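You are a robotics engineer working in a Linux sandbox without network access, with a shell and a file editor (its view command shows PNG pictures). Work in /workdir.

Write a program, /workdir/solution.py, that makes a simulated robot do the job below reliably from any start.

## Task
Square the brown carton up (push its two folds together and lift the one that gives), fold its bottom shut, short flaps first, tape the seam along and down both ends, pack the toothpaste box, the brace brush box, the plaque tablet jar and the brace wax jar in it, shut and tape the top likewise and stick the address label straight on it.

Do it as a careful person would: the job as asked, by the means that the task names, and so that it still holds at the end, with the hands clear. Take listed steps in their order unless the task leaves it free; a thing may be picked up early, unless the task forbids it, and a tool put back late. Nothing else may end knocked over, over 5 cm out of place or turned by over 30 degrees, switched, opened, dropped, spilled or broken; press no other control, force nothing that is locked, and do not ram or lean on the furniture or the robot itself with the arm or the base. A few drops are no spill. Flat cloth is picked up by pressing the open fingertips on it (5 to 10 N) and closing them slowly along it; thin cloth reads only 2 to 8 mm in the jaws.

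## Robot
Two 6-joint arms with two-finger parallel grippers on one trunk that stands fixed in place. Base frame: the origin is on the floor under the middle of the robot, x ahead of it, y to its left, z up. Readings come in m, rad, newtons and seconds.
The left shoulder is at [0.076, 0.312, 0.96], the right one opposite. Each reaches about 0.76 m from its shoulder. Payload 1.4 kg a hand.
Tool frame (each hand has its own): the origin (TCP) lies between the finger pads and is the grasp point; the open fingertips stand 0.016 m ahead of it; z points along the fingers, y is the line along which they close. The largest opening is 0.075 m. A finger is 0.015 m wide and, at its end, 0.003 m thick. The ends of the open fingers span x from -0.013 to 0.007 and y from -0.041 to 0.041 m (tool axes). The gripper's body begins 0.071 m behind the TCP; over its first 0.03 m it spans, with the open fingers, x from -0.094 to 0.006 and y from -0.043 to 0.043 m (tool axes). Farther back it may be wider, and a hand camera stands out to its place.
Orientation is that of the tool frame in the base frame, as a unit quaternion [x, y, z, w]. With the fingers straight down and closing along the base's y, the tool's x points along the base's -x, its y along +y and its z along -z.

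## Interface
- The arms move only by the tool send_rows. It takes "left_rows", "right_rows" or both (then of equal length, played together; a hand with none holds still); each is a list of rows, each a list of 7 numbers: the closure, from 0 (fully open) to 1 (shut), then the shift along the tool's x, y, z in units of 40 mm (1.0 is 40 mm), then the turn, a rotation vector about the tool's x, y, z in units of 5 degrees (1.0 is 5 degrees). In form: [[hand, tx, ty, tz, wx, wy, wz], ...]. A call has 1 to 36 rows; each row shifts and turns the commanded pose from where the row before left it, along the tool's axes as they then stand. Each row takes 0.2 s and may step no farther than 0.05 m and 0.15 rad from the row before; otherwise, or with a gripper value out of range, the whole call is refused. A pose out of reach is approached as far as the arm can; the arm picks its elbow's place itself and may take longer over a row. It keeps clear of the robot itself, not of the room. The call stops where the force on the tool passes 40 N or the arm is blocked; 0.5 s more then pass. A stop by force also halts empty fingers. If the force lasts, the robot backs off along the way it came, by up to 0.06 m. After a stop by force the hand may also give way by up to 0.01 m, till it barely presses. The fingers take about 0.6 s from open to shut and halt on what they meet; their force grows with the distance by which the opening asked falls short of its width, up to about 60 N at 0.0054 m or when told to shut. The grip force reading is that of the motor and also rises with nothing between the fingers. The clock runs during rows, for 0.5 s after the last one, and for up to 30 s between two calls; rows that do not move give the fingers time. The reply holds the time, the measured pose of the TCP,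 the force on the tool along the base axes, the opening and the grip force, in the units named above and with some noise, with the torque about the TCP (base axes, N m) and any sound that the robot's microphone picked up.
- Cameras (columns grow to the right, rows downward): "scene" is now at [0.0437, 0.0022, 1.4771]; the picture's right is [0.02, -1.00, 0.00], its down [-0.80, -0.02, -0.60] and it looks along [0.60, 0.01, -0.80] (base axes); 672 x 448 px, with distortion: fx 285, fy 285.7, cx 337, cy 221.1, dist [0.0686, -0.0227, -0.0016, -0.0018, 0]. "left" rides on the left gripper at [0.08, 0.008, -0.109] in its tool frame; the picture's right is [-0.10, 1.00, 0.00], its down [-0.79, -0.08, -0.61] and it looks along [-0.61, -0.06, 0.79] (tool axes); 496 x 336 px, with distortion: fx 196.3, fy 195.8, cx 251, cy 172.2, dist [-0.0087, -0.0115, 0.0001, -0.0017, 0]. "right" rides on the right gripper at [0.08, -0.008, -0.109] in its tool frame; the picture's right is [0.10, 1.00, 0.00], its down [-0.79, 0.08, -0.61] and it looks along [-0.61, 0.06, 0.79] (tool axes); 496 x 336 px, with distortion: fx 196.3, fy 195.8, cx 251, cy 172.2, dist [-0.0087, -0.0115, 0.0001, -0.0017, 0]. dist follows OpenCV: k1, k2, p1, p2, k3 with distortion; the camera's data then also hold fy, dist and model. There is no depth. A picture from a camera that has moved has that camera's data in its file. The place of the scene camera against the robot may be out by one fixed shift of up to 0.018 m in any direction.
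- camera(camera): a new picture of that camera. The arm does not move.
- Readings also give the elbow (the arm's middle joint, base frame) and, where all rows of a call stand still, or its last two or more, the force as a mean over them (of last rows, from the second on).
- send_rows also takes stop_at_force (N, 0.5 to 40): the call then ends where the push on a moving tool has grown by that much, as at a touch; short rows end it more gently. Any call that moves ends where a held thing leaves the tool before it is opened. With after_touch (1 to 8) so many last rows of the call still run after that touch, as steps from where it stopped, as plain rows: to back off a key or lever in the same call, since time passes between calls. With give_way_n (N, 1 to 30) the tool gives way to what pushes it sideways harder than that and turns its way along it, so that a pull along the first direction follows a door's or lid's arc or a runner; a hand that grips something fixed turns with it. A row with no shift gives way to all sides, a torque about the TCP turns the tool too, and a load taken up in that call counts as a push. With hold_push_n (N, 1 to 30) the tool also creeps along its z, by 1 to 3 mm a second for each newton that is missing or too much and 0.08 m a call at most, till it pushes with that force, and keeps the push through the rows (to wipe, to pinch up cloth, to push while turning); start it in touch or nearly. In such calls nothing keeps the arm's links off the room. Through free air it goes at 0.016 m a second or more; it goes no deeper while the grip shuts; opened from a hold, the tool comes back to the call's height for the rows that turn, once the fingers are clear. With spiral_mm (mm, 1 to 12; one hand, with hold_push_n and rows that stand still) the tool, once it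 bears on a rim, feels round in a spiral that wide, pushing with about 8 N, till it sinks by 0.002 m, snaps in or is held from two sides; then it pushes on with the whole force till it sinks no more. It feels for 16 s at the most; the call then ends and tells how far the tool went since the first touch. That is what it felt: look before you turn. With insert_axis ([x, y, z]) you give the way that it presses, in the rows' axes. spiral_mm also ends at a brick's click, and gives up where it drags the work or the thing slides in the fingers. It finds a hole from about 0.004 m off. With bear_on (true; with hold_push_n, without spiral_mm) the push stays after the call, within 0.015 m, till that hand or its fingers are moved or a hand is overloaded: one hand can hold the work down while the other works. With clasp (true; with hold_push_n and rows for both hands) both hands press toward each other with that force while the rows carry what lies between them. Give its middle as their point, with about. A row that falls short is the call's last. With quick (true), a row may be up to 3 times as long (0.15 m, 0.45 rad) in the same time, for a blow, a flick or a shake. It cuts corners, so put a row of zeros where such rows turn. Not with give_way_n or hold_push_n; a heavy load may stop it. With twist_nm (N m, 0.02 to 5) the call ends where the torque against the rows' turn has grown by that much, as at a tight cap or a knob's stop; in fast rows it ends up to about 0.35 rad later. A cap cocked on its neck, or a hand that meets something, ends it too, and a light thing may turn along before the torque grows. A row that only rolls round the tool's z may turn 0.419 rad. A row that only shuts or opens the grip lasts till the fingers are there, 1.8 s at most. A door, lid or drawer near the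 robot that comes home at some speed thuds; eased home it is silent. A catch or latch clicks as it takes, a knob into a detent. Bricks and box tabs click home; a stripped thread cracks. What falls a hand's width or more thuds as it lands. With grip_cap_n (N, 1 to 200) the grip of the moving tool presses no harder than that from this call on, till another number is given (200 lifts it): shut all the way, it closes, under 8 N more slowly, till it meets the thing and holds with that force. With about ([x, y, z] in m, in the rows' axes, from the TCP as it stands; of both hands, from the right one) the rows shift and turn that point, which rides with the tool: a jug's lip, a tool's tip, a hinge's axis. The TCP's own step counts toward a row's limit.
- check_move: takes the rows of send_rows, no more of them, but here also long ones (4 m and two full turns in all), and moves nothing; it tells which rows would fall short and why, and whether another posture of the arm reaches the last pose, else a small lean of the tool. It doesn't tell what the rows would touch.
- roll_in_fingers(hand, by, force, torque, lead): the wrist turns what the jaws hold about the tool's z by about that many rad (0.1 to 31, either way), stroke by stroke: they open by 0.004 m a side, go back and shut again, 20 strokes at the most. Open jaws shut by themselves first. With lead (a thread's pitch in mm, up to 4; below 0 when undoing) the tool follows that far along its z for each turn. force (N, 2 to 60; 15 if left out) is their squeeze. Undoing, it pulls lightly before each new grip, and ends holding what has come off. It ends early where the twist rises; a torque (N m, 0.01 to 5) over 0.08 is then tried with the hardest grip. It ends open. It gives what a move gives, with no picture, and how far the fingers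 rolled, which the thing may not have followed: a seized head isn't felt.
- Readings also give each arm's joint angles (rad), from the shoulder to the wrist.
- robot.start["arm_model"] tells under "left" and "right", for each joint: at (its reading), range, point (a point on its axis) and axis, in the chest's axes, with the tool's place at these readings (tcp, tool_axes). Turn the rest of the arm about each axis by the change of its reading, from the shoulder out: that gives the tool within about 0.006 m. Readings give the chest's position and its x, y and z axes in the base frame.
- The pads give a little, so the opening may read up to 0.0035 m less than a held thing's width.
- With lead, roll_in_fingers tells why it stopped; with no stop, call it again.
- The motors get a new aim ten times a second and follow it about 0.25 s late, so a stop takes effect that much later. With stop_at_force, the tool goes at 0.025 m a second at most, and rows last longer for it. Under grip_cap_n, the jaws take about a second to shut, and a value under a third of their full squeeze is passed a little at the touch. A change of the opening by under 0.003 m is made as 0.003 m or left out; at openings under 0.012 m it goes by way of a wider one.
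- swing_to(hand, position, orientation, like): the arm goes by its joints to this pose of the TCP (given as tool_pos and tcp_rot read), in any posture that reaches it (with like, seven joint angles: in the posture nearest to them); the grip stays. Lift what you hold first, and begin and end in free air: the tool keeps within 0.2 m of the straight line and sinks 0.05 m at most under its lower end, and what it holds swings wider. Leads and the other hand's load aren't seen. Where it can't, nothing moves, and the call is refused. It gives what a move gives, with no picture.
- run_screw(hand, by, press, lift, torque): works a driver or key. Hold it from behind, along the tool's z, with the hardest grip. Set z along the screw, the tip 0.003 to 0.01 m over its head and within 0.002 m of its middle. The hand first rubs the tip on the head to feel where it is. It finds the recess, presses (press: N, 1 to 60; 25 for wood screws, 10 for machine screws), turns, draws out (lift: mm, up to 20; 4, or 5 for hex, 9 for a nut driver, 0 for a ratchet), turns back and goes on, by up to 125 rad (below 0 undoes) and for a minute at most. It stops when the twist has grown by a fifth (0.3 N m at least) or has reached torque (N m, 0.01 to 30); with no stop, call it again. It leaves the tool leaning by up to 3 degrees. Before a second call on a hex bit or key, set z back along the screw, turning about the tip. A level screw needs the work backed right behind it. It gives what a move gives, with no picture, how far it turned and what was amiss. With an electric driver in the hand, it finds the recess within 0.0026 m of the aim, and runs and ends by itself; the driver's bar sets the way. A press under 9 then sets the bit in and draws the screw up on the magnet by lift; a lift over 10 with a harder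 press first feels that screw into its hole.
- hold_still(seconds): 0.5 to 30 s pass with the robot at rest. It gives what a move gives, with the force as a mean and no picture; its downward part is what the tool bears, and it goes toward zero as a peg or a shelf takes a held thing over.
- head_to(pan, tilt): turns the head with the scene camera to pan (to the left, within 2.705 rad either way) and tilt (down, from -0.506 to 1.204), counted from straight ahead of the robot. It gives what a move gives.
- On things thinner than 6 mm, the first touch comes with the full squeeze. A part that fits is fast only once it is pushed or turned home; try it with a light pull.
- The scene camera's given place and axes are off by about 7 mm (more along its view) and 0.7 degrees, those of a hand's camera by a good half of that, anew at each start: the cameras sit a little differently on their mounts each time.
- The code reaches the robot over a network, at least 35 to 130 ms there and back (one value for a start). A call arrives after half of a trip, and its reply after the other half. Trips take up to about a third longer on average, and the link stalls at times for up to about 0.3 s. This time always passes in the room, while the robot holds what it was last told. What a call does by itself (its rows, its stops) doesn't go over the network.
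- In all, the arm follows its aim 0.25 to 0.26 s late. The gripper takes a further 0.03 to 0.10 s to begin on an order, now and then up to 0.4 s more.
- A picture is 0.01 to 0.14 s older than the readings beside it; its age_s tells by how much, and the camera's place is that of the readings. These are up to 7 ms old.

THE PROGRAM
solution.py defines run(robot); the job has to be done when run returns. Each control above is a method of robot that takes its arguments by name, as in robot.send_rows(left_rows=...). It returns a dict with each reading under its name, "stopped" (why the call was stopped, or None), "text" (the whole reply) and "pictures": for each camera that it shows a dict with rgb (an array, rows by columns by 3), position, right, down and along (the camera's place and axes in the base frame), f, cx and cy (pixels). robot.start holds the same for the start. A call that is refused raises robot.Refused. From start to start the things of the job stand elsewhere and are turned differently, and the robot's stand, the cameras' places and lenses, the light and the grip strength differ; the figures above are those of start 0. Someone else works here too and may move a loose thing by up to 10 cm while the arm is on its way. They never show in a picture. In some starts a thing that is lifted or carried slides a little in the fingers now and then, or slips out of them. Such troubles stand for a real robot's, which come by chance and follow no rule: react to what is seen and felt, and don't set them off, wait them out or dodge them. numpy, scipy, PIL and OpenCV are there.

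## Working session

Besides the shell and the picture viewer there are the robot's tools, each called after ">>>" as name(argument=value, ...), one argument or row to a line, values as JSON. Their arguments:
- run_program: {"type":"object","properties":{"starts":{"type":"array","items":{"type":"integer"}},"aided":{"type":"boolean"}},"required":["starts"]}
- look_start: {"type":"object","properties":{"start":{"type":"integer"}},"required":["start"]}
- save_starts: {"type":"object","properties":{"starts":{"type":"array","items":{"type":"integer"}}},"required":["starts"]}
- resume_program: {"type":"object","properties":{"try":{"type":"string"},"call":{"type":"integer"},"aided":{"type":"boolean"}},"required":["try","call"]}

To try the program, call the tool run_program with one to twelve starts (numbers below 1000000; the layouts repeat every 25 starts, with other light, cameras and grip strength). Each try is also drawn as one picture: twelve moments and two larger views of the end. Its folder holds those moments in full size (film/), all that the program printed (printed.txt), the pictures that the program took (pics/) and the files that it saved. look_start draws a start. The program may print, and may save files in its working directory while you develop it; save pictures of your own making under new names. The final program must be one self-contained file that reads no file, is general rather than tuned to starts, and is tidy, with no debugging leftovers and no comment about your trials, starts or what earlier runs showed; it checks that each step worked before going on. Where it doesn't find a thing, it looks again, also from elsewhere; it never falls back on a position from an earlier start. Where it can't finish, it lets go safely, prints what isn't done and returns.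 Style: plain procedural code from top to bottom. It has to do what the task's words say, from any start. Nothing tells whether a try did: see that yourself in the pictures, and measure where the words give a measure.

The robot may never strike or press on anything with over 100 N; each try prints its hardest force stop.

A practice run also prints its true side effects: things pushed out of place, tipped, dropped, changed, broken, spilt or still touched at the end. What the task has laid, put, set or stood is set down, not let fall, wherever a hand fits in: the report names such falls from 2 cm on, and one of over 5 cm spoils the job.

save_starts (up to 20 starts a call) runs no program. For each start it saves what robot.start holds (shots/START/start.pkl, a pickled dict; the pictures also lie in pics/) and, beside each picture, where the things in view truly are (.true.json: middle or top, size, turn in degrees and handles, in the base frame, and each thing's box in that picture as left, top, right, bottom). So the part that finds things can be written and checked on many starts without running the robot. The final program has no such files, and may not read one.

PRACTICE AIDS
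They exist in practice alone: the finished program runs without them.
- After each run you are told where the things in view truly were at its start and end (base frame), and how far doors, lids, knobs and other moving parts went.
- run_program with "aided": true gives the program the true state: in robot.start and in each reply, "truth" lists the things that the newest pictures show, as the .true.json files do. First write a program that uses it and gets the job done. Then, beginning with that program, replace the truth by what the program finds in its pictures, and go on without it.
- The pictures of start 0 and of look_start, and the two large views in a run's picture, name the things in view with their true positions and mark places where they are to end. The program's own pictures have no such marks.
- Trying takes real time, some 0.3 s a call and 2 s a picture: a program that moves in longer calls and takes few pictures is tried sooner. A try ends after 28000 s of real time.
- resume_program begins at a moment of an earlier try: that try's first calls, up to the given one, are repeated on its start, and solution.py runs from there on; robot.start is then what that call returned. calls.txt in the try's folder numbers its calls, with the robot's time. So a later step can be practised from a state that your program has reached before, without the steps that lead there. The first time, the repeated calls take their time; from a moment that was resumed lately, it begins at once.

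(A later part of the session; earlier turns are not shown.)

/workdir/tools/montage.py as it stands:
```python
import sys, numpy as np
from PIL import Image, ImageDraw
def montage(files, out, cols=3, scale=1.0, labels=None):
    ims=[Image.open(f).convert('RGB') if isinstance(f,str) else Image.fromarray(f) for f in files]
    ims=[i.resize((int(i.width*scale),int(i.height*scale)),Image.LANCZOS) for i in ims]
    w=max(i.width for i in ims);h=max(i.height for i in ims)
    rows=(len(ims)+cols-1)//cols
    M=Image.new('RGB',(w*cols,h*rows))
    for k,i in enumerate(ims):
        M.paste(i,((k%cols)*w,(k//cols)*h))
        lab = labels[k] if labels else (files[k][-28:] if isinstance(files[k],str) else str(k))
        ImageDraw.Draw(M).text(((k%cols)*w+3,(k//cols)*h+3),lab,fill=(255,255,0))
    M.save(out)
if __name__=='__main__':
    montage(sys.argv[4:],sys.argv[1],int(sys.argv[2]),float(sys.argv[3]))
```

View /workdir/tmp/m.png

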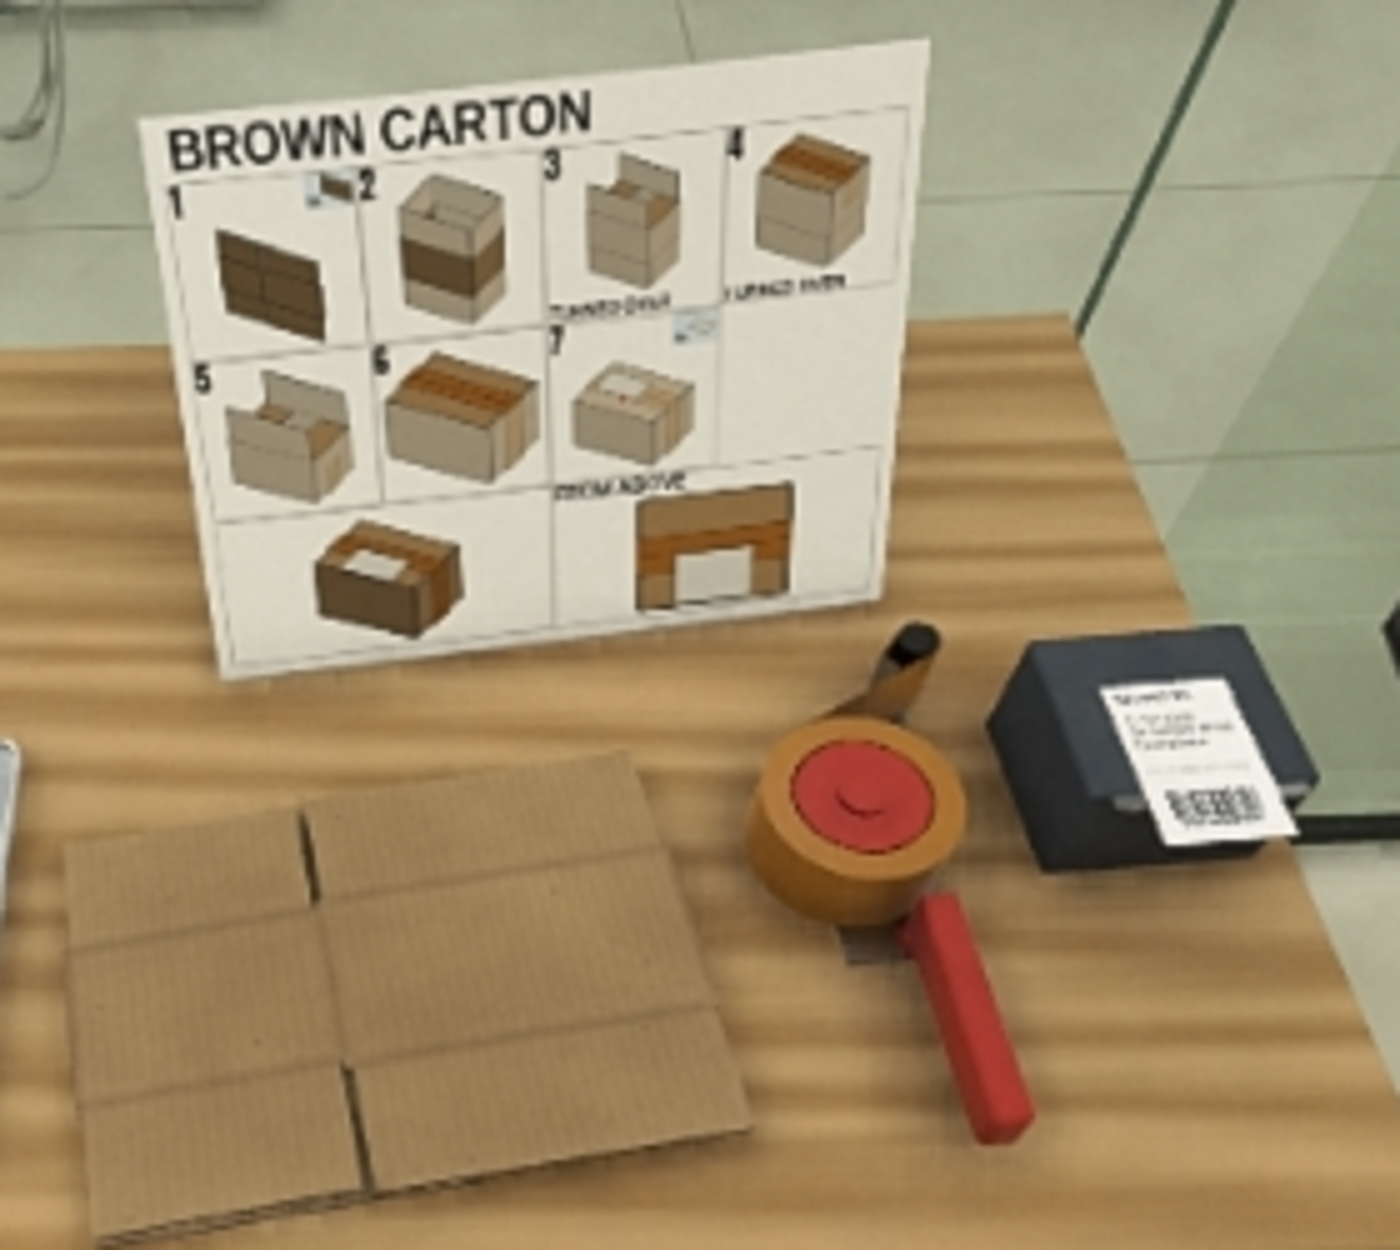

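```bash
cd /workdir; mkdir -p dev; cat > dev/lib0.py <<'E'
import json, time, pickle
import numpy as np, cv2
from scipy.spatial.transform import Rotation as Rot

SIDES = ("left", "right")
class S: pass
def unit(v):
    v = np.asarray(v, float); return v / np.linalg.norm(v)
def rot(axis, deg): return Rot.from_rotvec(unit(axis) * np.radians(deg)).as_matrix()
def rz(d): return rot([0,0,1], d)
def frame(z, y):
    z = unit(z); y = np.asarray(y, float); y = unit(y - z * (y @ z))
    return np.column_stack([np.cross(y, z), y, z])
def frame_zx(z, x):
    z = unit(z); x = np.asarray(x, float); x = unit(x - z * (x @ z))
    return np.column_stack([x, np.cross(z, x), z])
DOWN = frame([0,0,-1],[0,1,0])
def V(*a): return np.array(a, float)
def meas(side):
    return np.array(S.last[side + "_tool_pos"]), Rot.from_quat(S.last[side + "_tcp_rot"]).as_matrix()
def force(side): return np.array(S.last[side + "_contact_force"])
def begin(robot):
    S.robot = robot; S.last = robot.start; S.n = 0; S.truth = {}
    S.cmd = {s: meas(s) for s in SIDES}
    S.grip = {s: 0.0 if S.last[s+"_gripper_width"] > 0.07 else 1.0 for s in SIDES}
    S.log = []
    note(robot.start)
def note(r):
    S.last = r
    tr = r.get("truth")
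    if tr:
        if isinstance(tr, dict): tr = tr.get("things", [])
        for t in tr: S.truth[t["name"]] = t
    return r
def rows_for(side, path):
    p, R = S.cmd[side]; rows = []
    for q, Q, g in path:
        rows.append([float(g), *(R.T @ (q - p) / 0.04), *(Rot.from_matrix(R.T @ Q).as_rotvec() / np.radians(5))])
        p, R = q, Q
    return [[float(x) for x in r] for r in rows]
def steps_needed(a, b, dp, dr):
    return int(np.ceil(max(np.linalg.norm(b[0] - a[0]) / dp, np.linalg.norm(Rot.from_matrix(a[1].T @ b[1]).as_rotvec()) / dr, 1e-6)))
def between(a, b, f):
    return a[0] + f * (b[0] - a[0]), a[1] @ Rot.from_rotvec(f * Rot.from_matrix(a[1].T @ b[1]).as_rotvec()).as_matrix()
def go(left=None, right=None, dp=0.04, dr=0.14, wait=0, **kw):
    """left/right: list of (p, R, grip) way points (None keeps the value)."""
    ways = {s: w if isinstance(w, list) else [w] for s, w in (("left", left), ("right", right)) if w is not None}
    n = max(len(w) for w in ways.values())
    paths = {s: [] for s in ways}; cur = {s: (*S.cmd[s], S.grip[s]) for s in ways}
    for i in range(n):
        nxt = {}
        for s, w in ways.items():
            t = tuple(w[min(i, len(w) - 1)]) + (None,) * 2
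            nxt[s] = tuple(cur[s][k] if t[k] is None else t[k] for k in range(3))
        m = max(steps_needed(cur[s], nxt[s], dp, dr) for s in ways)
        for s in ways:
            for k in range(1, m + 1):
                paths[s].append((*between(cur[s], nxt[s], k / m), nxt[s][2]))
        cur = nxt
    for s in ways: paths[s] += [paths[s][-1]] * wait
    N = len(paths[s])
    for i in range(0, N, 36):
        args = {s + "_rows": rows_for(s, paths[s][i:i + 36]) for s in ways}
        r = note(S.robot.send_rows(**args, **kw))
        for s in ways:
            e = paths[s][min(i + 36, N) - 1]; S.cmd[s] = e[:2]; S.grip[s] = e[2]
        if r["stopped"]:
            print("STOPPED", r["stopped"])
            for s in ways: S.cmd[s] = meas(s)
            break
    return r
def show(tag=""):
    out = f"[{S.last['t']:.1f}] {tag}"
    for s in SIDES:
        p, R = meas(s); e = Rot.from_matrix(R @ S.cmd[s][1].T).as_rotvec(degrees=True)
        out += f" | {s[0]} p={np.round(p,3)} e={np.round((p-S.cmd[s][0])*1000).astype(int)} r={np.round(e,1)} F={np.round(force(s),1)} w={S.last[s+'_gripper_width']:.4f}"
    print(out)
def pic(cam, name=None):
    r = note(S.robot.camera(camera=cam)); P = r["pictures"][cam]
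    if name:
        pickle.dump({k: v for k, v in r.items()}, open(name + ".pkl", "wb"))
    return P
def look_at(cam_pos, target, side, up):
    """tool pose whose camera at cam_pos looks at target; 'up' ~ tool y."""
    al = unit(V(*target) - V(*cam_pos)); C = frame(al, up)
    s = 1 if side == "left" else -1
    Ct = frame([-0.61, -0.06 * s, 0.79], [-0.10 * s, 1, 0])
    R = C @ Ct.T
    return V(*cam_pos) - R @ V(0.08, 0.008 * s, -0.109), R
E
cat > dev/kin.py <<'E'
import numpy as np, pickle
from scipy.spatial.transform import Rotation as Rot
M=pickle.load(open('/workdir/shots/0/start.pkl','rb'))['arm_model']
CH=np.array([0,0,0.96]); IDX=[0,1,3,4,5,6]
def rv(a,t):
    a=np.asarray(a,float);a=a/np.linalg.norm(a);K=np.array([[0,-a[2],a[1]],[a[2],0,-a[0]],[-a[1],a[0],0]])
    return np.eye(3)+np.sin(t)*K+(1-np.cos(t))*K@K
def fk(side,q,full=False):
    m=M[side];R=np.eye(3);t=np.zeros(3);pts=[];axs=[]
    for k,i in enumerate(IDX):
        P=np.array(m['point'][i]);A=np.array(m['axis'][i])
        pts.append(R@P+t+CH);axs.append(R@A)
        Ri=rv(A,q[k]-m['at'][i]);t=t+R@(P-Ri@P);R=R@Ri
    p=R@np.array(m['tcp'])+t+CH;Q=R@np.array(m['tool_axes']).T
    return (p,Q,np.array(pts),np.array(axs)) if full else (p,Q)
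def lim(side): return np.array([M[side]['range'][i] for i in IDX])
def q0(side): return np.array([M[side]['at'][i] for i in IDX])
def ik(side,p,R,q=None,it=60):
    L=lim(side);q=(q0(side) if q is None else q).copy()
    for _ in range(it):
        a,Q,pts,axs=fk(side,q,True)
        e=np.r_[p-a,0.2*Rot.from_matrix(R@Q.T).as_rotvec()]
        if np.linalg.norm(e)<1e-4:break
        J=np.vstack([np.cross(axs,a-pts).T,0.2*axs.T])
        d=J.T@np.linalg.solve(J@J.T+1e-4*np.eye(6),e)
        d*=min(1,0.4/np.abs(d).max())
        q=np.clip(q+d,L[:,0],L[:,1])
    return q,np.linalg.norm(e)
def margin(side,q):
    L=lim(side);return np.minimum(q-L[:,0],L[:,1]-q)
if __name__=='__main__':
    np.set_printoptions(precision=4,suppress=True)
    for s in('left','right'):
        p,Q,pts,axs=fk(s,np.array([0,0,np.pi/2,0,np.pi/2,0]),True);print(p,Q,pts,axs,sep='\n')
E
python3 dev/kin.py
cat > dev/e1.py <<'E'
def run(robot):
    begin(robot); show("start")
    print(type(robot.start.get("truth")), [k for k in robot.start])
    r = go(right=(V(0.28,-0.45,1.0), DOWN, 0))
    print(r["text"]); print(list(r), list(r.get("pictures",{})))
    show("a")
    pic("scene")
    g = V(0.473,-0.28,0.769)
    for k,(c,t,up) in enumerate([(g+V(-0.1,0,0.25), g+V(0.02,0,0), [0,1,0]),(g+V(0.02,0,0.19), g+V(0.1,0,0), [0,1,0]),
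          (g+V(0.08,0.12,0.17), g+V(0.1,0,0), [1,0,0]),(g+V(0.08,-0.12,0.17), g+V(0.1,0,0), [-1,0,0]),
          (V(0.34,-0.44,0.98),V(0.49,-0.44,0.8),[0,1,0]),(V(0.42,-0.15,1.0),V(0.70,-0.12,0.88),[0,1,0])]):
        p,R = look_at(c,t,"right",up)
        go(right=(p,R,0)); show(str(k)); pic("right")
E
cat dev/lib0.py dev/e1.py > solution.py
```

```text
[0.5653 0.3    1.24  ]
[[-0.0001  0.0001  1.    ]
 [-0.      1.     -0.0001]
 [-1.      0.     -0.0001]]
[[0.06   0.3    0.9191]
 [0.08   0.3    0.96  ]
 [0.08   0.3    1.224 ]
 [0.3251 0.3    1.284 ]
 [0.399  0.3    1.3234]
 [0.4344 0.3    1.2839]]
[[ 0.      0.     -1.    ]
 [ 0.0001  1.      0.    ]
 [ 0.0001  1.      0.    ]
 [ 0.0001  1.      0.    ]
 [ 0.0001 -0.      1.    ]
 [-1.      0.0001  0.0001]]
[ 0.5653 -0.3     1.24  ]
[[-0.     -0.0001  1.    ]
 [ 0.      1.      0.0001]
 [-1.      0.     -0.    ]]
[[ 0.06   -0.3     0.9191]
 [ 0.08   -0.3     0.96  ]
 [ 0.08   -0.3     1.224 ]
 [ 0.325  -0.3     1.284 ]
 [ 0.399  -0.3     1.3235]
 [ 0.4343 -0.3     1.284 ]]
[[ 0.      0.      1.    ]
 [-0.      1.      0.    ]
 [-0.      1.     -0.    ]
 [-0.      1.      0.    ]
 [ 0.0001  0.     -1.    ]
 [ 1.      0.0001 -0.    ]]
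```

>>> run_program(
  starts=[6],
  aided=true,
)

```text
start 6: the program ran to its end; ended at 18 s after 14 calls; force stops 0; side effects: none; picture: runs/003_start6/film.png
truly, at the start (base frame, m): toothpaste box middle [0.558, 0.29, 0.759], turned -90.0 degrees; brown carton inside top [0.378, 0.054, 0.813], turned -82.0 degrees; brace brush box middle [0.475, 0.29, 0.755], turned -90.0 degrees; plaque tablet jar middle [0.38, 0.33, 0.764], turned -90.0 degrees; brace wax jar middle [0.38, 0.252, 0.76], turned -90.0 degrees; address label middle [0.509, -0.435, 0.815], turned -87.0 degrees; white goods tray middle [0.46, 0.29, 0.745], turned -90.0 degrees; brown carton left bottom flap middle [0.336, 0.079, 0.748], turned to 0.0 degrees (shut 90.0, open 0.0); brown carton left wall middle [0.417, 0.091, 0.748], turned to 2.0 degrees (shut 90.0, open 0.0); brown carton front bottom flap middle [0.336, 0.048, 0.742], turned to 0.0 degrees (shut 90.0, open 0.0); label feeder middle [0.541, -0.434, 0.777], turned -87.0 degrees; red tape gun middle [0.473, -0.28, 0.769], turned 4.0 degrees; brown carton left top flap middle [0.499, 0.103, 0.748], turned to 0.0 degrees (shut 90.0, open 0.0); brown carton front top flap middle [0.507, 0.074, 0.742], turned to 0.0 degrees (shut 90.0, open 0.0); folded teal t-shirt middle [0.444, 0.532, 0.792], turned -90.0 degrees; folded teal t-shirt middle [0.445, 0.533, 0.771], turned -89.0 degrees
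truly, at the end (base frame, m): toothpaste box middle [0.558, 0.29, 0.759], turned -90.0 degrees; brown carton inside top [0.378, 0.054, 0.813], turned -82.0 degrees; brace brush box middle [0.475, 0.29, 0.755], turned -90.0 degrees; plaque tablet jar middle [0.38, 0.33, 0.764], turned -90.0 degrees; brace wax jar middle [0.38, 0.252, 0.76], turned -90.0 degrees; address label middle [0.509, -0.435, 0.815], turned -87.0 degrees; brown carton back wall middle [0.442, -0.078, 0.751], turned to 178.0 degrees (shut 90.0, open 0.0); brown carton back bottom flap middle [0.357, -0.09, 0.751], turned to 0.0 degrees (shut 90.0, open 0.0); brown carton back top flap middle [0.528, -0.065, 0.751], turned to 0.0 degrees (shut 90.0, open 0.0); red tape gun middle [0.473, -0.28, 0.769], turned 4.0 degrees; white goods tray middle [0.46, 0.29, 0.745], turned -90.0 degrees; brown carton left bottom flap middle [0.336, 0.079, 0.748], turned to 0.0 degrees (shut 90.0, open 0.0); brown carton left wall middle [0.417, 0.091, 0.748], turned to 2.0 degrees (shut 90.0, open 0.0); brown carton front bottom flap middle [0.336, 0.048, 0.742], turned to 0.0 degrees (shut 90.0, open 0.0); brown carton front top flap middle [0.507, 0.074, 0.742], turned to 0.0 degrees (shut 90.0, open 0.0); brown carton left top flap middle [0.499, 0.103, 0.748], turned to 0.0 degrees (shut 90.0, open 0.0)
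truly, parts that move: brown carton left bottom flap turns from 90 (shut) to 0 (open) degrees: 0 at the start, 0 to 0 on the way, 0 at the end; brown carton left wall turns from 90 (shut) to 0 (open) degrees: 2 at the start, 2 to 2 on the way, 2 at the end; brown carton front bottom flap turns from 90 (shut) to 0 (open) degrees: 0 at the start, 0 to 0 on the way, 0 at the end; brown carton left top flap turns from 90 (shut) to 0 (open) degrees: 0 at the start, 0 to 0 on the way, 0 at the end; brown carton front top flap turns from 90 (shut) to 0 (open) degrees: 0 at the start, 0 to 0 on the way, 0 at the end; brown carton right bottom flap turns from 90 (shut) to 0 (open) degrees: -0 at the start, -0 to -0 on the way, -0 at the end; brown carton right wall turns from 90 (shut) to 0 (open) degrees: 2 at the start, 2 to 2 on the way, 2 at the end; brown carton back wall turns from 90 (shut) to 0 (open) degrees: 178 at the start, 178 to 178 on the way, 178 at the end
, 1.0068]
left_tcp_rot: [0.0, 1.0, 0.001, 0.001]
left_contact_force: [-0.3, 0.7, 0.1]
left_wrist_torque: [0.01, -0.04, -0.01]
left_gripper_width: 0.075
left_grip_force: 0.1
left_joint angles: [0.182, 0.099, 0.0, 1.614, 1.426, 1.573, 0.18]
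left_elbow: [0.105, 0.292, 1.223]
right_tool_pos: [0.2791, -0.4503, 0.9995]
right_tcp_rot: [0.002, 1.0, -0.002, -0.004]
right_contact_force: [-1.3, 0.7, -1.2]
right_wrist_torque: [0.0, 0.03, -0.01]
right_gripper_width: 0.075
right_grip_force: 0.1
right_joint angles: [-0.515, 0.124, 0.0, 1.618, 1.405, 1.578, -0.513]
right_elbow: [0.106, -0.326, 1.2219]
right joints allow a turn about the tool's z of: [2.793, -1.571]
chest position: [0.0001, 0.0001, 0.96]
chest axes: [[1.0, 0.0, 0.0], [0.0, 1.0, 0.0], [0.0, 0.0, 1.0]]
head pan, tilt: [-0.021, 1.004]
['stopped', 'text', 't', 'left_tool_pos', 'left_tcp_rot', 'left_contact_force', 'left_wrist_torque', 'left_gripper_width', 'left_grip_force', 'left_joint angles', 'left_elbow', 'right_tool_pos', 'right_tcp_rot', 'right_contact_force', 'right_wrist_torque', 'right_gripper_width', 'right_grip_force', 'right_joint angles', 'right_elbow', "right joints allow a turn about the tool's z of", 'chest position', 'chest axes', 'head pan, tilt', 'truth', 'pictures'] []
[0.8] a | l p=[0.309 0.247 1.007] e=[0 0 0] r=[0. 0. 0.] F=[-0.3  0.7  0.1] w=0.0750 | r p=[ 0.279 -0.45   1.   ] e=[-1  0  0] r=[-0.2  0.5 -0.2] F=[-1.3  0.7 -1.2] w=0.0750
[3.0] 0 | l p=[0.309 0.247 1.007] e=[0 1 0] r=[-0.  -0.   0.1] F=[ 0.7 -0.3  1.5] w=0.0750 | r p=[ 0.428 -0.28   0.897] e=[-1 -1  1] r=[-0.1 -0.1  0.4] F=[-3.4  0.  -1. ] w=0.0750
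[4.2] 1 | l p=[0.309 0.247 1.007] e=[0 0 0] r=[0. 0. 0.] F=[-0.5 -0.2  0.1] w=0.0750 | r p=[ 0.456 -0.281  0.88 ] e=[-86  -1  47] r=[-0.1 -2.9  0.2] F=[-0.9  0.  -0.2] w=0.0750
[7.2] 2 | l p=[0.309 0.247 1.007] e=[0 0 0] r=[0. 0. 0.] F=[ 0.  -0.8  0.6] w=0.0750 | r p=[ 0.478 -0.237  0.872] e=[-88  -2  45] r=[ 0.2 -2.2 -0.2] F=[ 2.8  0.8 -1.3] w=0.0750
[12.3] 3 | l p=[0.309 0.247 1.007] e=[0 0 0] r=[0. 0. 0.] F=[ 0.9 -0.2  0.4] w=0.0750 | r p=[ 0.478 -0.325  0.872] e=[-87   0  45] r=[ 0.1 -2.2 -0.1] F=[2.3 0.3 0.1] w=0.0750
[15.4] 4 | l p=[0.309 0.247 1.007] e=[0 0 0] r=[0. 0. 0.] F=[ 0.  -0.8 -0.3] w=0.0750 | r p=[ 0.337 -0.44   0.913] e=[-88  -1  39] r=[ 0.1 -2.4  0.6] F=[-0.7 -0.3 -0.4] w=0.0750
[18.0] 5 | l p=[0.309 0.247 1.007] e=[0 0 0] r=[-0.  -0.   0.1] F=[ 0.5  0.7 -0.4] w=0.0750 | r p=[ 0.449 -0.138  0.989] e=[-93  -2  45] r=[-0.  -2.6  0.1] F=[-1.6  0.1 -0.3] w=0.0750
```

```bash
cd /workdir; ls -R runs/003_start6 | head -70; cat runs/003_start6/calls.txt | cut -c1-300; python3 tools/montage.py tmp/m.png 3 1.3 runs/003_start6/pics/*right.png
```

```text
runs/003_start6:
calls.txt
film
film.png
pics
printed.txt
solution.py

runs/003_start6/film:
00_0s.png
01_0s.png
02_1s.png
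03_1s.png
04_7s.png
05_7s.png
06_12s.png
07_12s.png
08_18s.png
09_18s.png
10_18s.png
11_18s.png

runs/003_start6/pics:
000_left.json
000_left.png
000_right.json
000_right.png
000_scene.json
000_scene.png
002_scene.json
002_scene.png
004_right.json
004_right.png
006_right.json
006_right.png
009_right.json
009_right.png
012_right.json
012_right.png
014_right.json
014_right.png
017_right.json
017_right.png
1 0.8 s send_rows
2 0.9 s camera
3 3.0 s send_rows
4 3.1 s camera
5 4.2 s send_rows
6 4.3 s camera
7 7.2 s send_rows
8 7.3 s camera
9 12.3 s send_rows
10 12.5 s camera
11 15.4 s send_rows
12 15.6 s camera
13 18.0 s send_rows
14 18.2 s camera
```

View /workdir/tmp/m.png

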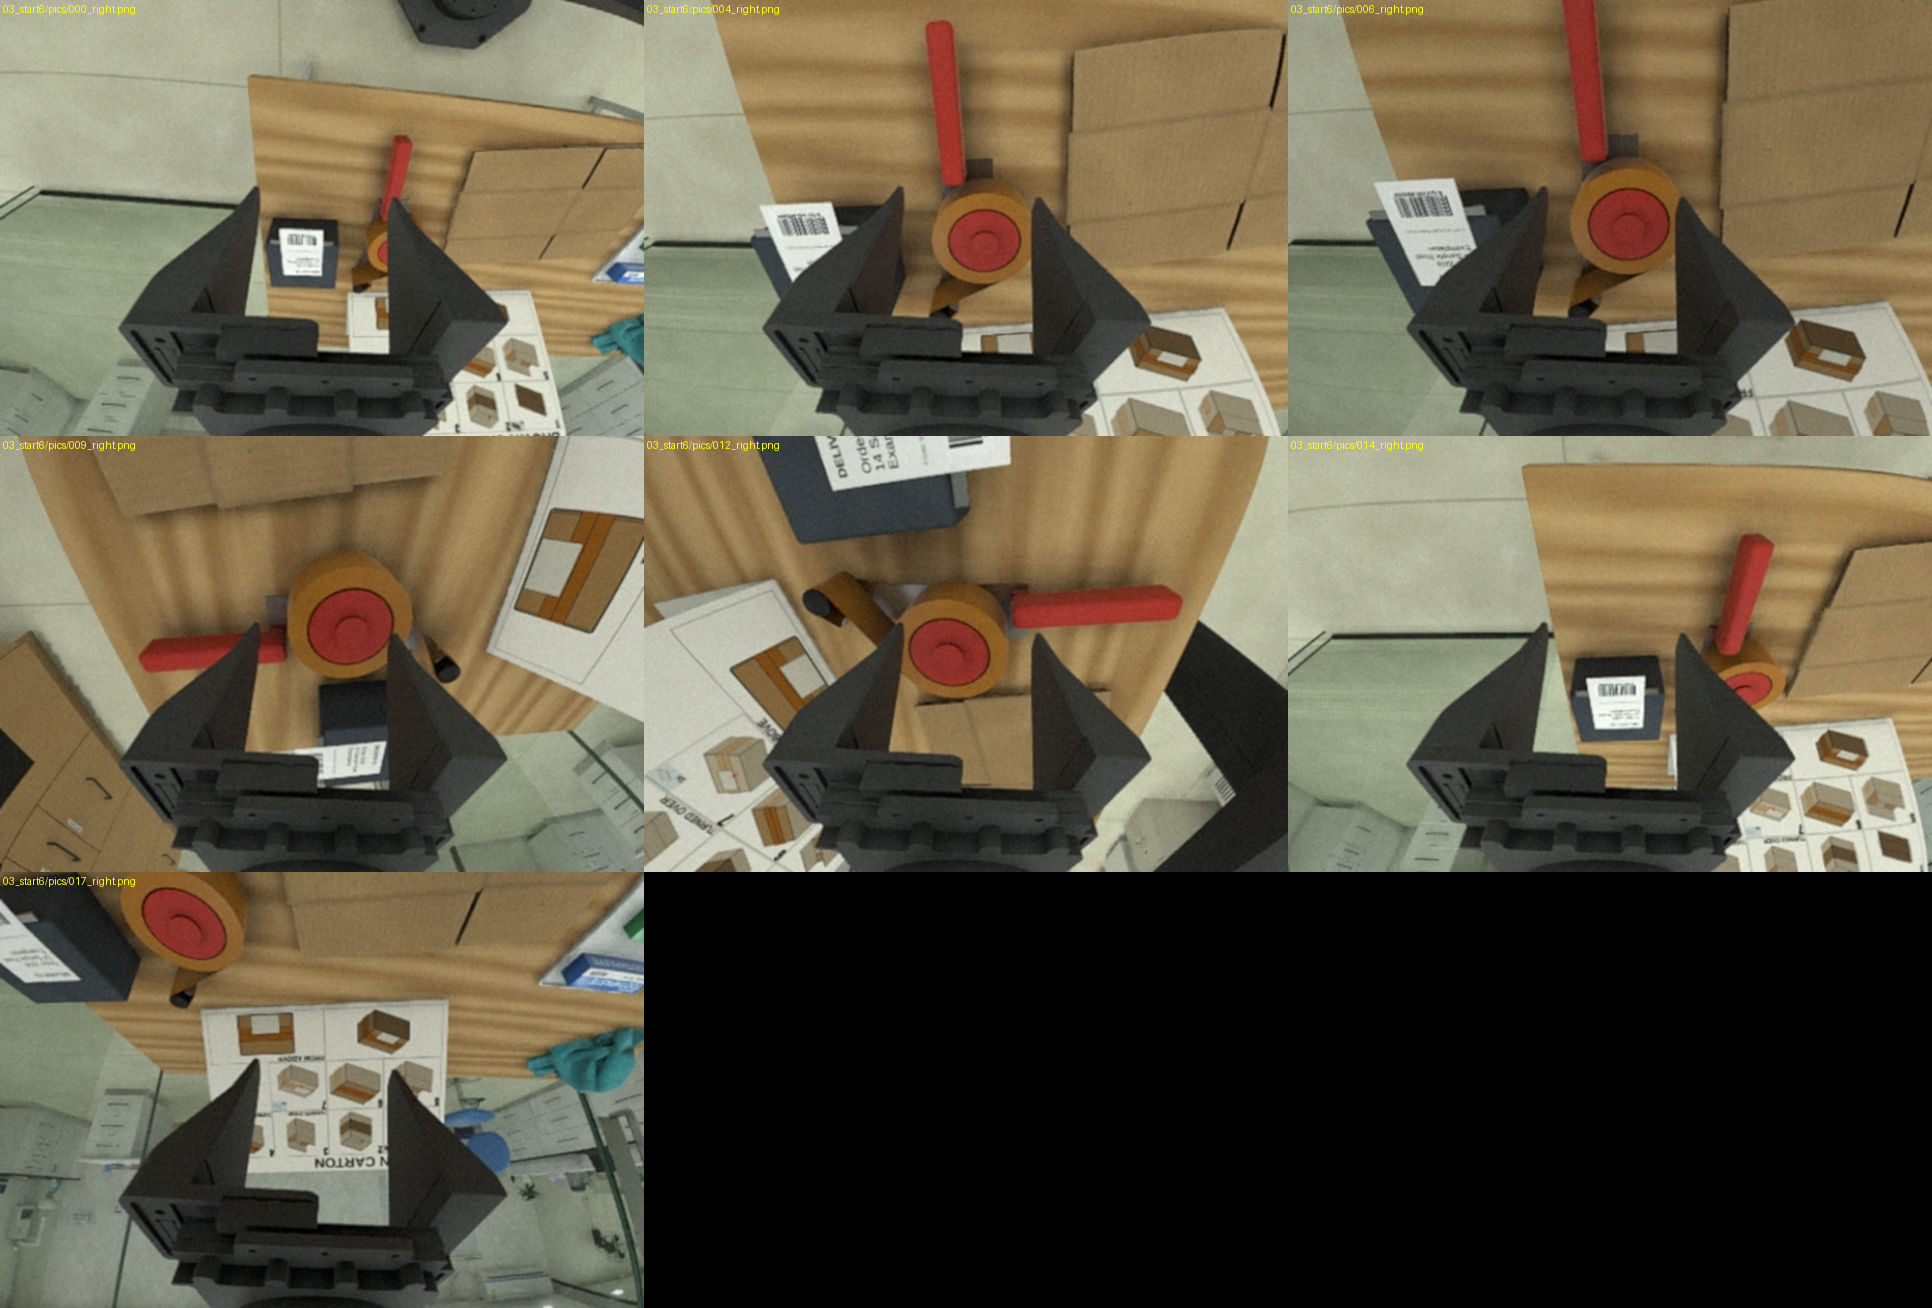

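```bash
cd /workdir; cat > dev/e1.py <<'E'
def txt(r):
    print("   TXT:", " / ".join(l for l in r["text"].split("\n") if not l.startswith(("left_","right_","chest","head","t:"))))
def run(robot):
    begin(robot); show("start")
    t = S.truth["red tape gun"]; g = V(*t["centre"]); G = rz(t["yaw"])
    h = g + G @ V(-0.07,-0.018,0)
    R = G @ rot([0,1,0],-20) @ DOWN
    go(right=[(h+V(0,0,0.1), R, 0.2)]); show("a"); pic("right")
    r=go(right=[(h+V(0,0,-0.003), R, 0.2)],dp=0.02); show("b"); pic("right")
    r=go(right=[(None,None,1)],wait=3); show("c"); txt(r); pic("right")
    r=go(right=[(h+V(0,0,0.12), R, 1)],dp=0.02); show("d"); txt(r); pic("right"); pic("scene"); print(S.truth["red tape gun"])
    r=robot.hold_still(seconds=1); note(r); show("still"); txt(r)
    # gun pointing left, plate down, in front of the head
    R2 = rz(70) @ R
    r=go(right=[(V(0.36,-0.2,1.0), R2, 1)]); show("e"); txt(r); pic("scene"); print(S.truth["red tape gun"])
    tip = V(0.36,-0.2,1.0)+rz(70)@G@V(0.21,0,0)
    print(tip)
    for c,up in [(tip+V(-0.1,0.17,0.08),[1,0.5,0]),(tip+V(-0.15,0.10,0.0),[0.5,1,0])]:
        p,Rl = look_at(c,tip+V(0,0,-0.03),"left",up)
        r=go(left=(p,Rl,0)); show("l"); txt(r); pic("left")
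E
cat dev/lib0.py dev/e1.py > solution.py
python3 - <<'E'
import sys; sys.path.insert(0,'dev')
from lib0 import *; from kin import *
np.set_printoptions(precision=3,suppress=True)
G=rz(4);R = G @ rot([0,1,0],-20) @ DOWN;print(R)
print(ik('right',V(0.36,-0.2,1.0),rz(70)@R))
tip = V(0.36,-0.2,1.0)+rz(70)@G@V(0.21,0,0)
for c,up in [(tip+V(-0.1,0.17,0.08),[1,0.5,0]),(tip+V(-0.15,0.10,0.0),[0.5,1,0])]:
    p,Rl = look_at(c,tip+V(0,0,-0.03),"left",up);print(p,tip,ik('left',p,Rl))
E
```

```text
[[-0.937 -0.07   0.341]
 [-0.066  0.998  0.024]
 [-0.342  0.    -0.94 ]]
(array([ 0.28 ,  0.084,  1.644,  1.223,  1.277, -0.983]), np.float64(5.2086996670394865e-06))
[0.377 0.071 1.011] [0.418 0.002 1.   ] (array([ 0.598,  0.274,  1.393,  1.099,  1.421, -0.336]), np.float64(6.828278132799665e-06))
[0.378 0.028 0.975] [0.418 0.002 1.   ] (array([0.714, 0.072, 1.908, 0.418, 1.643, 0.208]), np.float64(1.12343309456967e-05))
```

```bash
cd /workdir; sed -i 's/for c,up in \[(tip+V(-0.1,0.17,0.08),\[1,0.5,0\]),(tip+V(-0.15,0.10,0.0),\[0.5,1,0\])\]:/for c,up in [(tip+V(-0.1,0.2,0.12),[1,0.5,0]),(tip+V(-0.16,0.17,0.0),[0.7,0.7,0])]:/' dev/e1.py; cat dev/lib0.py dev/e1.py > solution.py; grep -n "for c,up" solution.py
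```

```text
107:    for c,up in [(tip+V(-0.1,0.2,0.12),[1,0.5,0]),(tip+V(-0.16,0.17,0.0),[0.7,0.7,0])]:
```

>>> run_program(
  starts=[6],
  aided=true,
)

```text
start 6: the program ran to its end; ended at 16 s after 16 calls; force stops 0; side effects: pk gun is still touched; picture: runs/004_start6/film.png
truly, at the start (base frame, m): toothpaste box middle [0.558, 0.29, 0.759], turned -90.0 degrees; brown carton inside top [0.378, 0.054, 0.813], turned -82.0 degrees; brace brush box middle [0.475, 0.29, 0.755], turned -90.0 degrees; plaque tablet jar middle [0.38, 0.33, 0.764], turned -90.0 degrees; brace wax jar middle [0.38, 0.252, 0.76], turned -90.0 degrees; address label middle [0.509, -0.435, 0.815], turned -87.0 degrees; white goods tray middle [0.46, 0.29, 0.745], turned -90.0 degrees; brown carton left bottom flap middle [0.336, 0.079, 0.748], turned to 0.0 degrees (shut 90.0, open 0.0); brown carton left wall middle [0.417, 0.091, 0.748], turned to 2.0 degrees (shut 90.0, open 0.0); brown carton front bottom flap middle [0.336, 0.048, 0.742], turned to 0.0 degrees (shut 90.0, open 0.0); label feeder middle [0.541, -0.434, 0.777], turned -87.0 degrees; red tape gun middle [0.473, -0.28, 0.769], turned 4.0 degrees; brown carton left top flap middle [0.499, 0.103, 0.748], turned to 0.0 degrees (shut 90.0, open 0.0); brown carton front top flap middle [0.507, 0.074, 0.742], turned to 0.0 degrees (shut 90.0, open 0.0); folded teal t-shirt middle [0.444, 0.532, 0.792], turned -90.0 degrees; folded teal t-shirt middle [0.445, 0.533, 0.771], turned -89.0 degrees
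truly, at the end (base frame, m): toothpaste box middle [0.558, 0.29, 0.759], turned -90.0 degrees; brown carton inside top [0.378, 0.054, 0.813], turned -82.0 degrees; brace brush box middle [0.475, 0.29, 0.755], turned -90.0 degrees; plaque tablet jar middle [0.38, 0.33, 0.764], turned -90.0 degrees; brace wax jar middle [0.38, 0.252, 0.76], turned -90.0 degrees; address label middle [0.509, -0.435, 0.815], turned -87.0 degrees; red tape gun middle [0.356, -0.14, 0.985], turned 73.0 degrees; brown carton left bottom flap middle [0.336, 0.079, 0.748], turned to 0.0 degrees (shut 90.0, open 0.0); brown carton front bottom flap middle [0.336, 0.048, 0.742], turned to 0.0 degrees (shut 90.0, open 0.0); brown carton left wall middle [0.417, 0.091, 0.748], turned to 2.0 degrees (shut 90.0, open 0.0); brown carton back bottom flap middle [0.357, -0.09, 0.751], turned to 0.0 degrees (shut 90.0, open 0.0); brown carton left top flap middle [0.499, 0.103, 0.748], turned to 0.0 degrees (shut 90.0, open 0.0); brown carton front top flap middle [0.507, 0.074, 0.742], turned to 0.0 degrees (shut 90.0, open 0.0); brown carton right wall middle [0.447, -0.108, 0.744], turned to 2.0 degrees (shut 90.0, open 0.0); brown carton back wall middle [0.442, -0.078, 0.751], turned to 178.0 degrees (shut 90.0, open 0.0); brown carton back top flap middle [0.528, -0.065, 0.751], turned to 0.0 degrees (shut 90.0, open 0.0)
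truly, parts that move: brown carton left bottom flap turns from 90 (shut) to 0 (open) degrees: 0 at the start, 0 to 0 on the way, 0 at the end; brown carton left wall turns from 90 (shut) to 0 (open) degrees: 2 at the start, 2 to 2 on the way, 2 at the end; brown carton front bottom flap turns from 90 (shut) to 0 (open) degrees: 0 at the start, 0 to 0 on the way, 0 at the end; brown carton left top flap turns from 90 (shut) to 0 (open) degrees: 0 at the start, 0 to 0 on the way, 0 at the end; brown carton front top flap turns from 90 (shut) to 0 (open) degrees: 0 at the start, 0 to 0 on the way, 0 at the end; brown carton right bottom flap turns from 90 (shut) to 0 (open) degrees: -0 at the start, -0 to -0 on the way, -0 at the end; brown carton right wall turns from 90 (shut) to 0 (open) degrees: 2 at the start, 2 to 2 on the way, 2 at the end; brown carton back bottom flap turns from 90 (shut) to 0 (open) degrees: 0 at the start, 0 to 0 on the way, 0 at the end
[0.0] start | l p=[0.309 0.247 1.007] e=[0 0 0] r=[0. 0. 0.] F=[0.4 0.4 0.5] w=0.0750 | r p=[ 0.291 -0.413  1.004] e=[0 0 0] r=[0. 0. 0.] F=[-0.7 -0.1  0.4] w=0.0750
[1.8] a | l p=[0.309 0.247 1.007] e=[0 0 0] r=[0. 0. 0.] F=[0.2 0.4 0.4] w=0.0750 | r p=[ 0.404 -0.303  0.871] e=[-1  0  2] r=[-0.1 -0.1 -0.2] F=[-1.2 -0.7 -0.3] w=0.0600
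[3.8] b | l p=[0.309 0.247 1.007] e=[0 0 0] r=[0. 0. 0.] F=[ 0.2 -0.4 -0.2] w=0.0750 | r p=[ 0.405 -0.303  0.768] e=[1 0 2] r=[ 0.  -0.1 -0. ] F=[-0.4  0.2  0. ] w=0.0600
[5.6] c | l p=[0.309 0.247 1.007] e=[0 0 0] r=[0. 0. 0.] F=[1.2 0.4 0.5] w=0.0750 | r p=[ 0.405 -0.303  0.768] e=[1 0 2] r=[ 0.1 -0.2 -0. ] F=[-1.4 -0.4  1.6] w=0.0218
   TXT: right joints allow a turn about the tool's z of: [2.269, -2.094]
[7.8] d | l p=[0.309 0.247 1.007] e=[0 0 0] r=[0. 0. 0.] F=[ 0.8 -0.5  0.3] w=0.0750 | r p=[ 0.385 -0.304  0.875] e=[-19  -2 -14] r=[-0.2  5.  -0.3] F=[-1.3  0.4 -5.4] w=0.0218
   TXT: right joints allow a turn about the tool's z of: [2.269, -2.094]
{'name': 'red tape gun', 'centre': [0.451, -0.282, 0.868], 'size': [0.307, 0.125, 0.058], 'yaw': 4.0, 'tilt': 6, 'foot_top_z': [0.824, 0.912], 'handles': [[0.359, -0.306, 0.877]]}
[9.8] still | l p=[0.309 0.247 1.007] e=[0 0 0] r=[0. 0. 0.] F=[-0.3  1.1 -0.5] w=0.0750 | r p=[ 0.384 -0.304  0.875] e=[-20  -1 -14] r=[-0.3  5.2 -0.2] F=[ 0.1  0.1 -3.3] w=0.0218
   TXT: 
[12.3] e | l p=[0.309 0.247 1.007] e=[0 0 0] r=[0. 0. 0.] F=[ 0.  -0.9 -0.3] w=0.0750 | r p=[ 0.353 -0.209  0.99 ] e=[ -7  -9 -10] r=[-2.8  2.  -0.6] F=[ 0.4 -0.5 -4. ] w=0.0218
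   TXT: right joints allow a turn about the tool's z of: [3.142, -1.047]
{'name': 'red tape gun', 'centre': [0.356, -0.14, 0.985], 'size': [0.307, 0.125, 0.058], 'yaw': 73.0, 'tilt': 4, 'foot_top_z': [0.944, 1.027], 'handles': [[0.346, -0.234, 0.992]]}
[0.41788384 0.00186496 1.        ]
[14.7] l | l p=[0.367 0.104 1.042] e=[-1  2  0] r=[ 0.2 -0.1  0.7] F=[-0.8  1.5 -1.6] w=0.0750 | r p=[ 0.353 -0.21   0.99 ] e=[ -7  -9 -10] r=[-2.8  2.  -0.7] F=[ 0.2  0.  -4.3] w=0.0218
   TXT: left joints allow a turn about the tool's z of: [1.571, -2.618]
[16.2] l | l p=[0.351 0.074 0.98 ] e=[1 0 1] r=[ 0.2 -0.  -0. ] F=[ 2.4 -0.4  0.3] w=0.0750 | r p=[ 0.353 -0.209  0.99 ] e=[ -7  -9 -10] r=[-2.8  2.  -0.6] F=[ 0.2  0.6 -3.4] w=0.0218
   TXT: left joints allow a turn about the tool's z of: [2.094, -2.094]
```

```bash
cd /workdir; cat > tools/last.py <<'E'
import sys,glob,os
sys.path.insert(0,'/workdir/tools')
from montage import montage
import argparse
ap=argparse.ArgumentParser();ap.add_argument('-r',default=None);ap.add_argument('-c',type=int,default=3);ap.add_argument('-s',type=float,default=1.0)
ap.add_argument('-k',default='');ap.add_argument('-a',type=int,default=0);ap.add_argument('-b',type=int,default=999);ap.add_argument('--crop',default=None);ap.add_argument('--film',action='store_true');ap.add_argument('-o',default='/workdir/tmp/m.png')
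ap.add_argument('-i',default=None)
a=ap.parse_args()
runs=sorted(glob.glob('/workdir/runs/*'),key=lambda p:int(os.path.basename(p).split('_')[0]))
run=runs[-1] if a.r is None else [r for r in runs if int(os.path.basename(r).split('_')[0])==int(a.r)][0]
fs=sorted(glob.glob(run+('/film/*' if a.film else '/pics/*')+a.k+'*.png'),key=lambda p:int(os.path.basename(p).split('_')[0]))
if not a.film: fs=[f for f in fs if not os.path.basename(f).startswith('000')]
fs=fs[a.a:a.b]
if a.i: fs=[fs[int(i)] for i in a.i.split(',')]
from PIL import Image;import numpy as np
ims=[]
for f in fs:
    im=Image.open(f).convert('RGB')
    if a.crop and ('scene' in f or a.film or a.k): im=im.crop(tuple(map(int,a.crop.split(','))))
    ims.append(np.array(im))
montage(ims,a.o,a.c,a.s,[os.path.basename(f)[:-4] for f in fs]);print(run,len(fs))
E
python3 tools/last.py -a 3 -c 2 -s 1.8 --crop 150,60,646,396 -i 0,1,3,4
```

```text
/workdir/runs/004_start6 4
```

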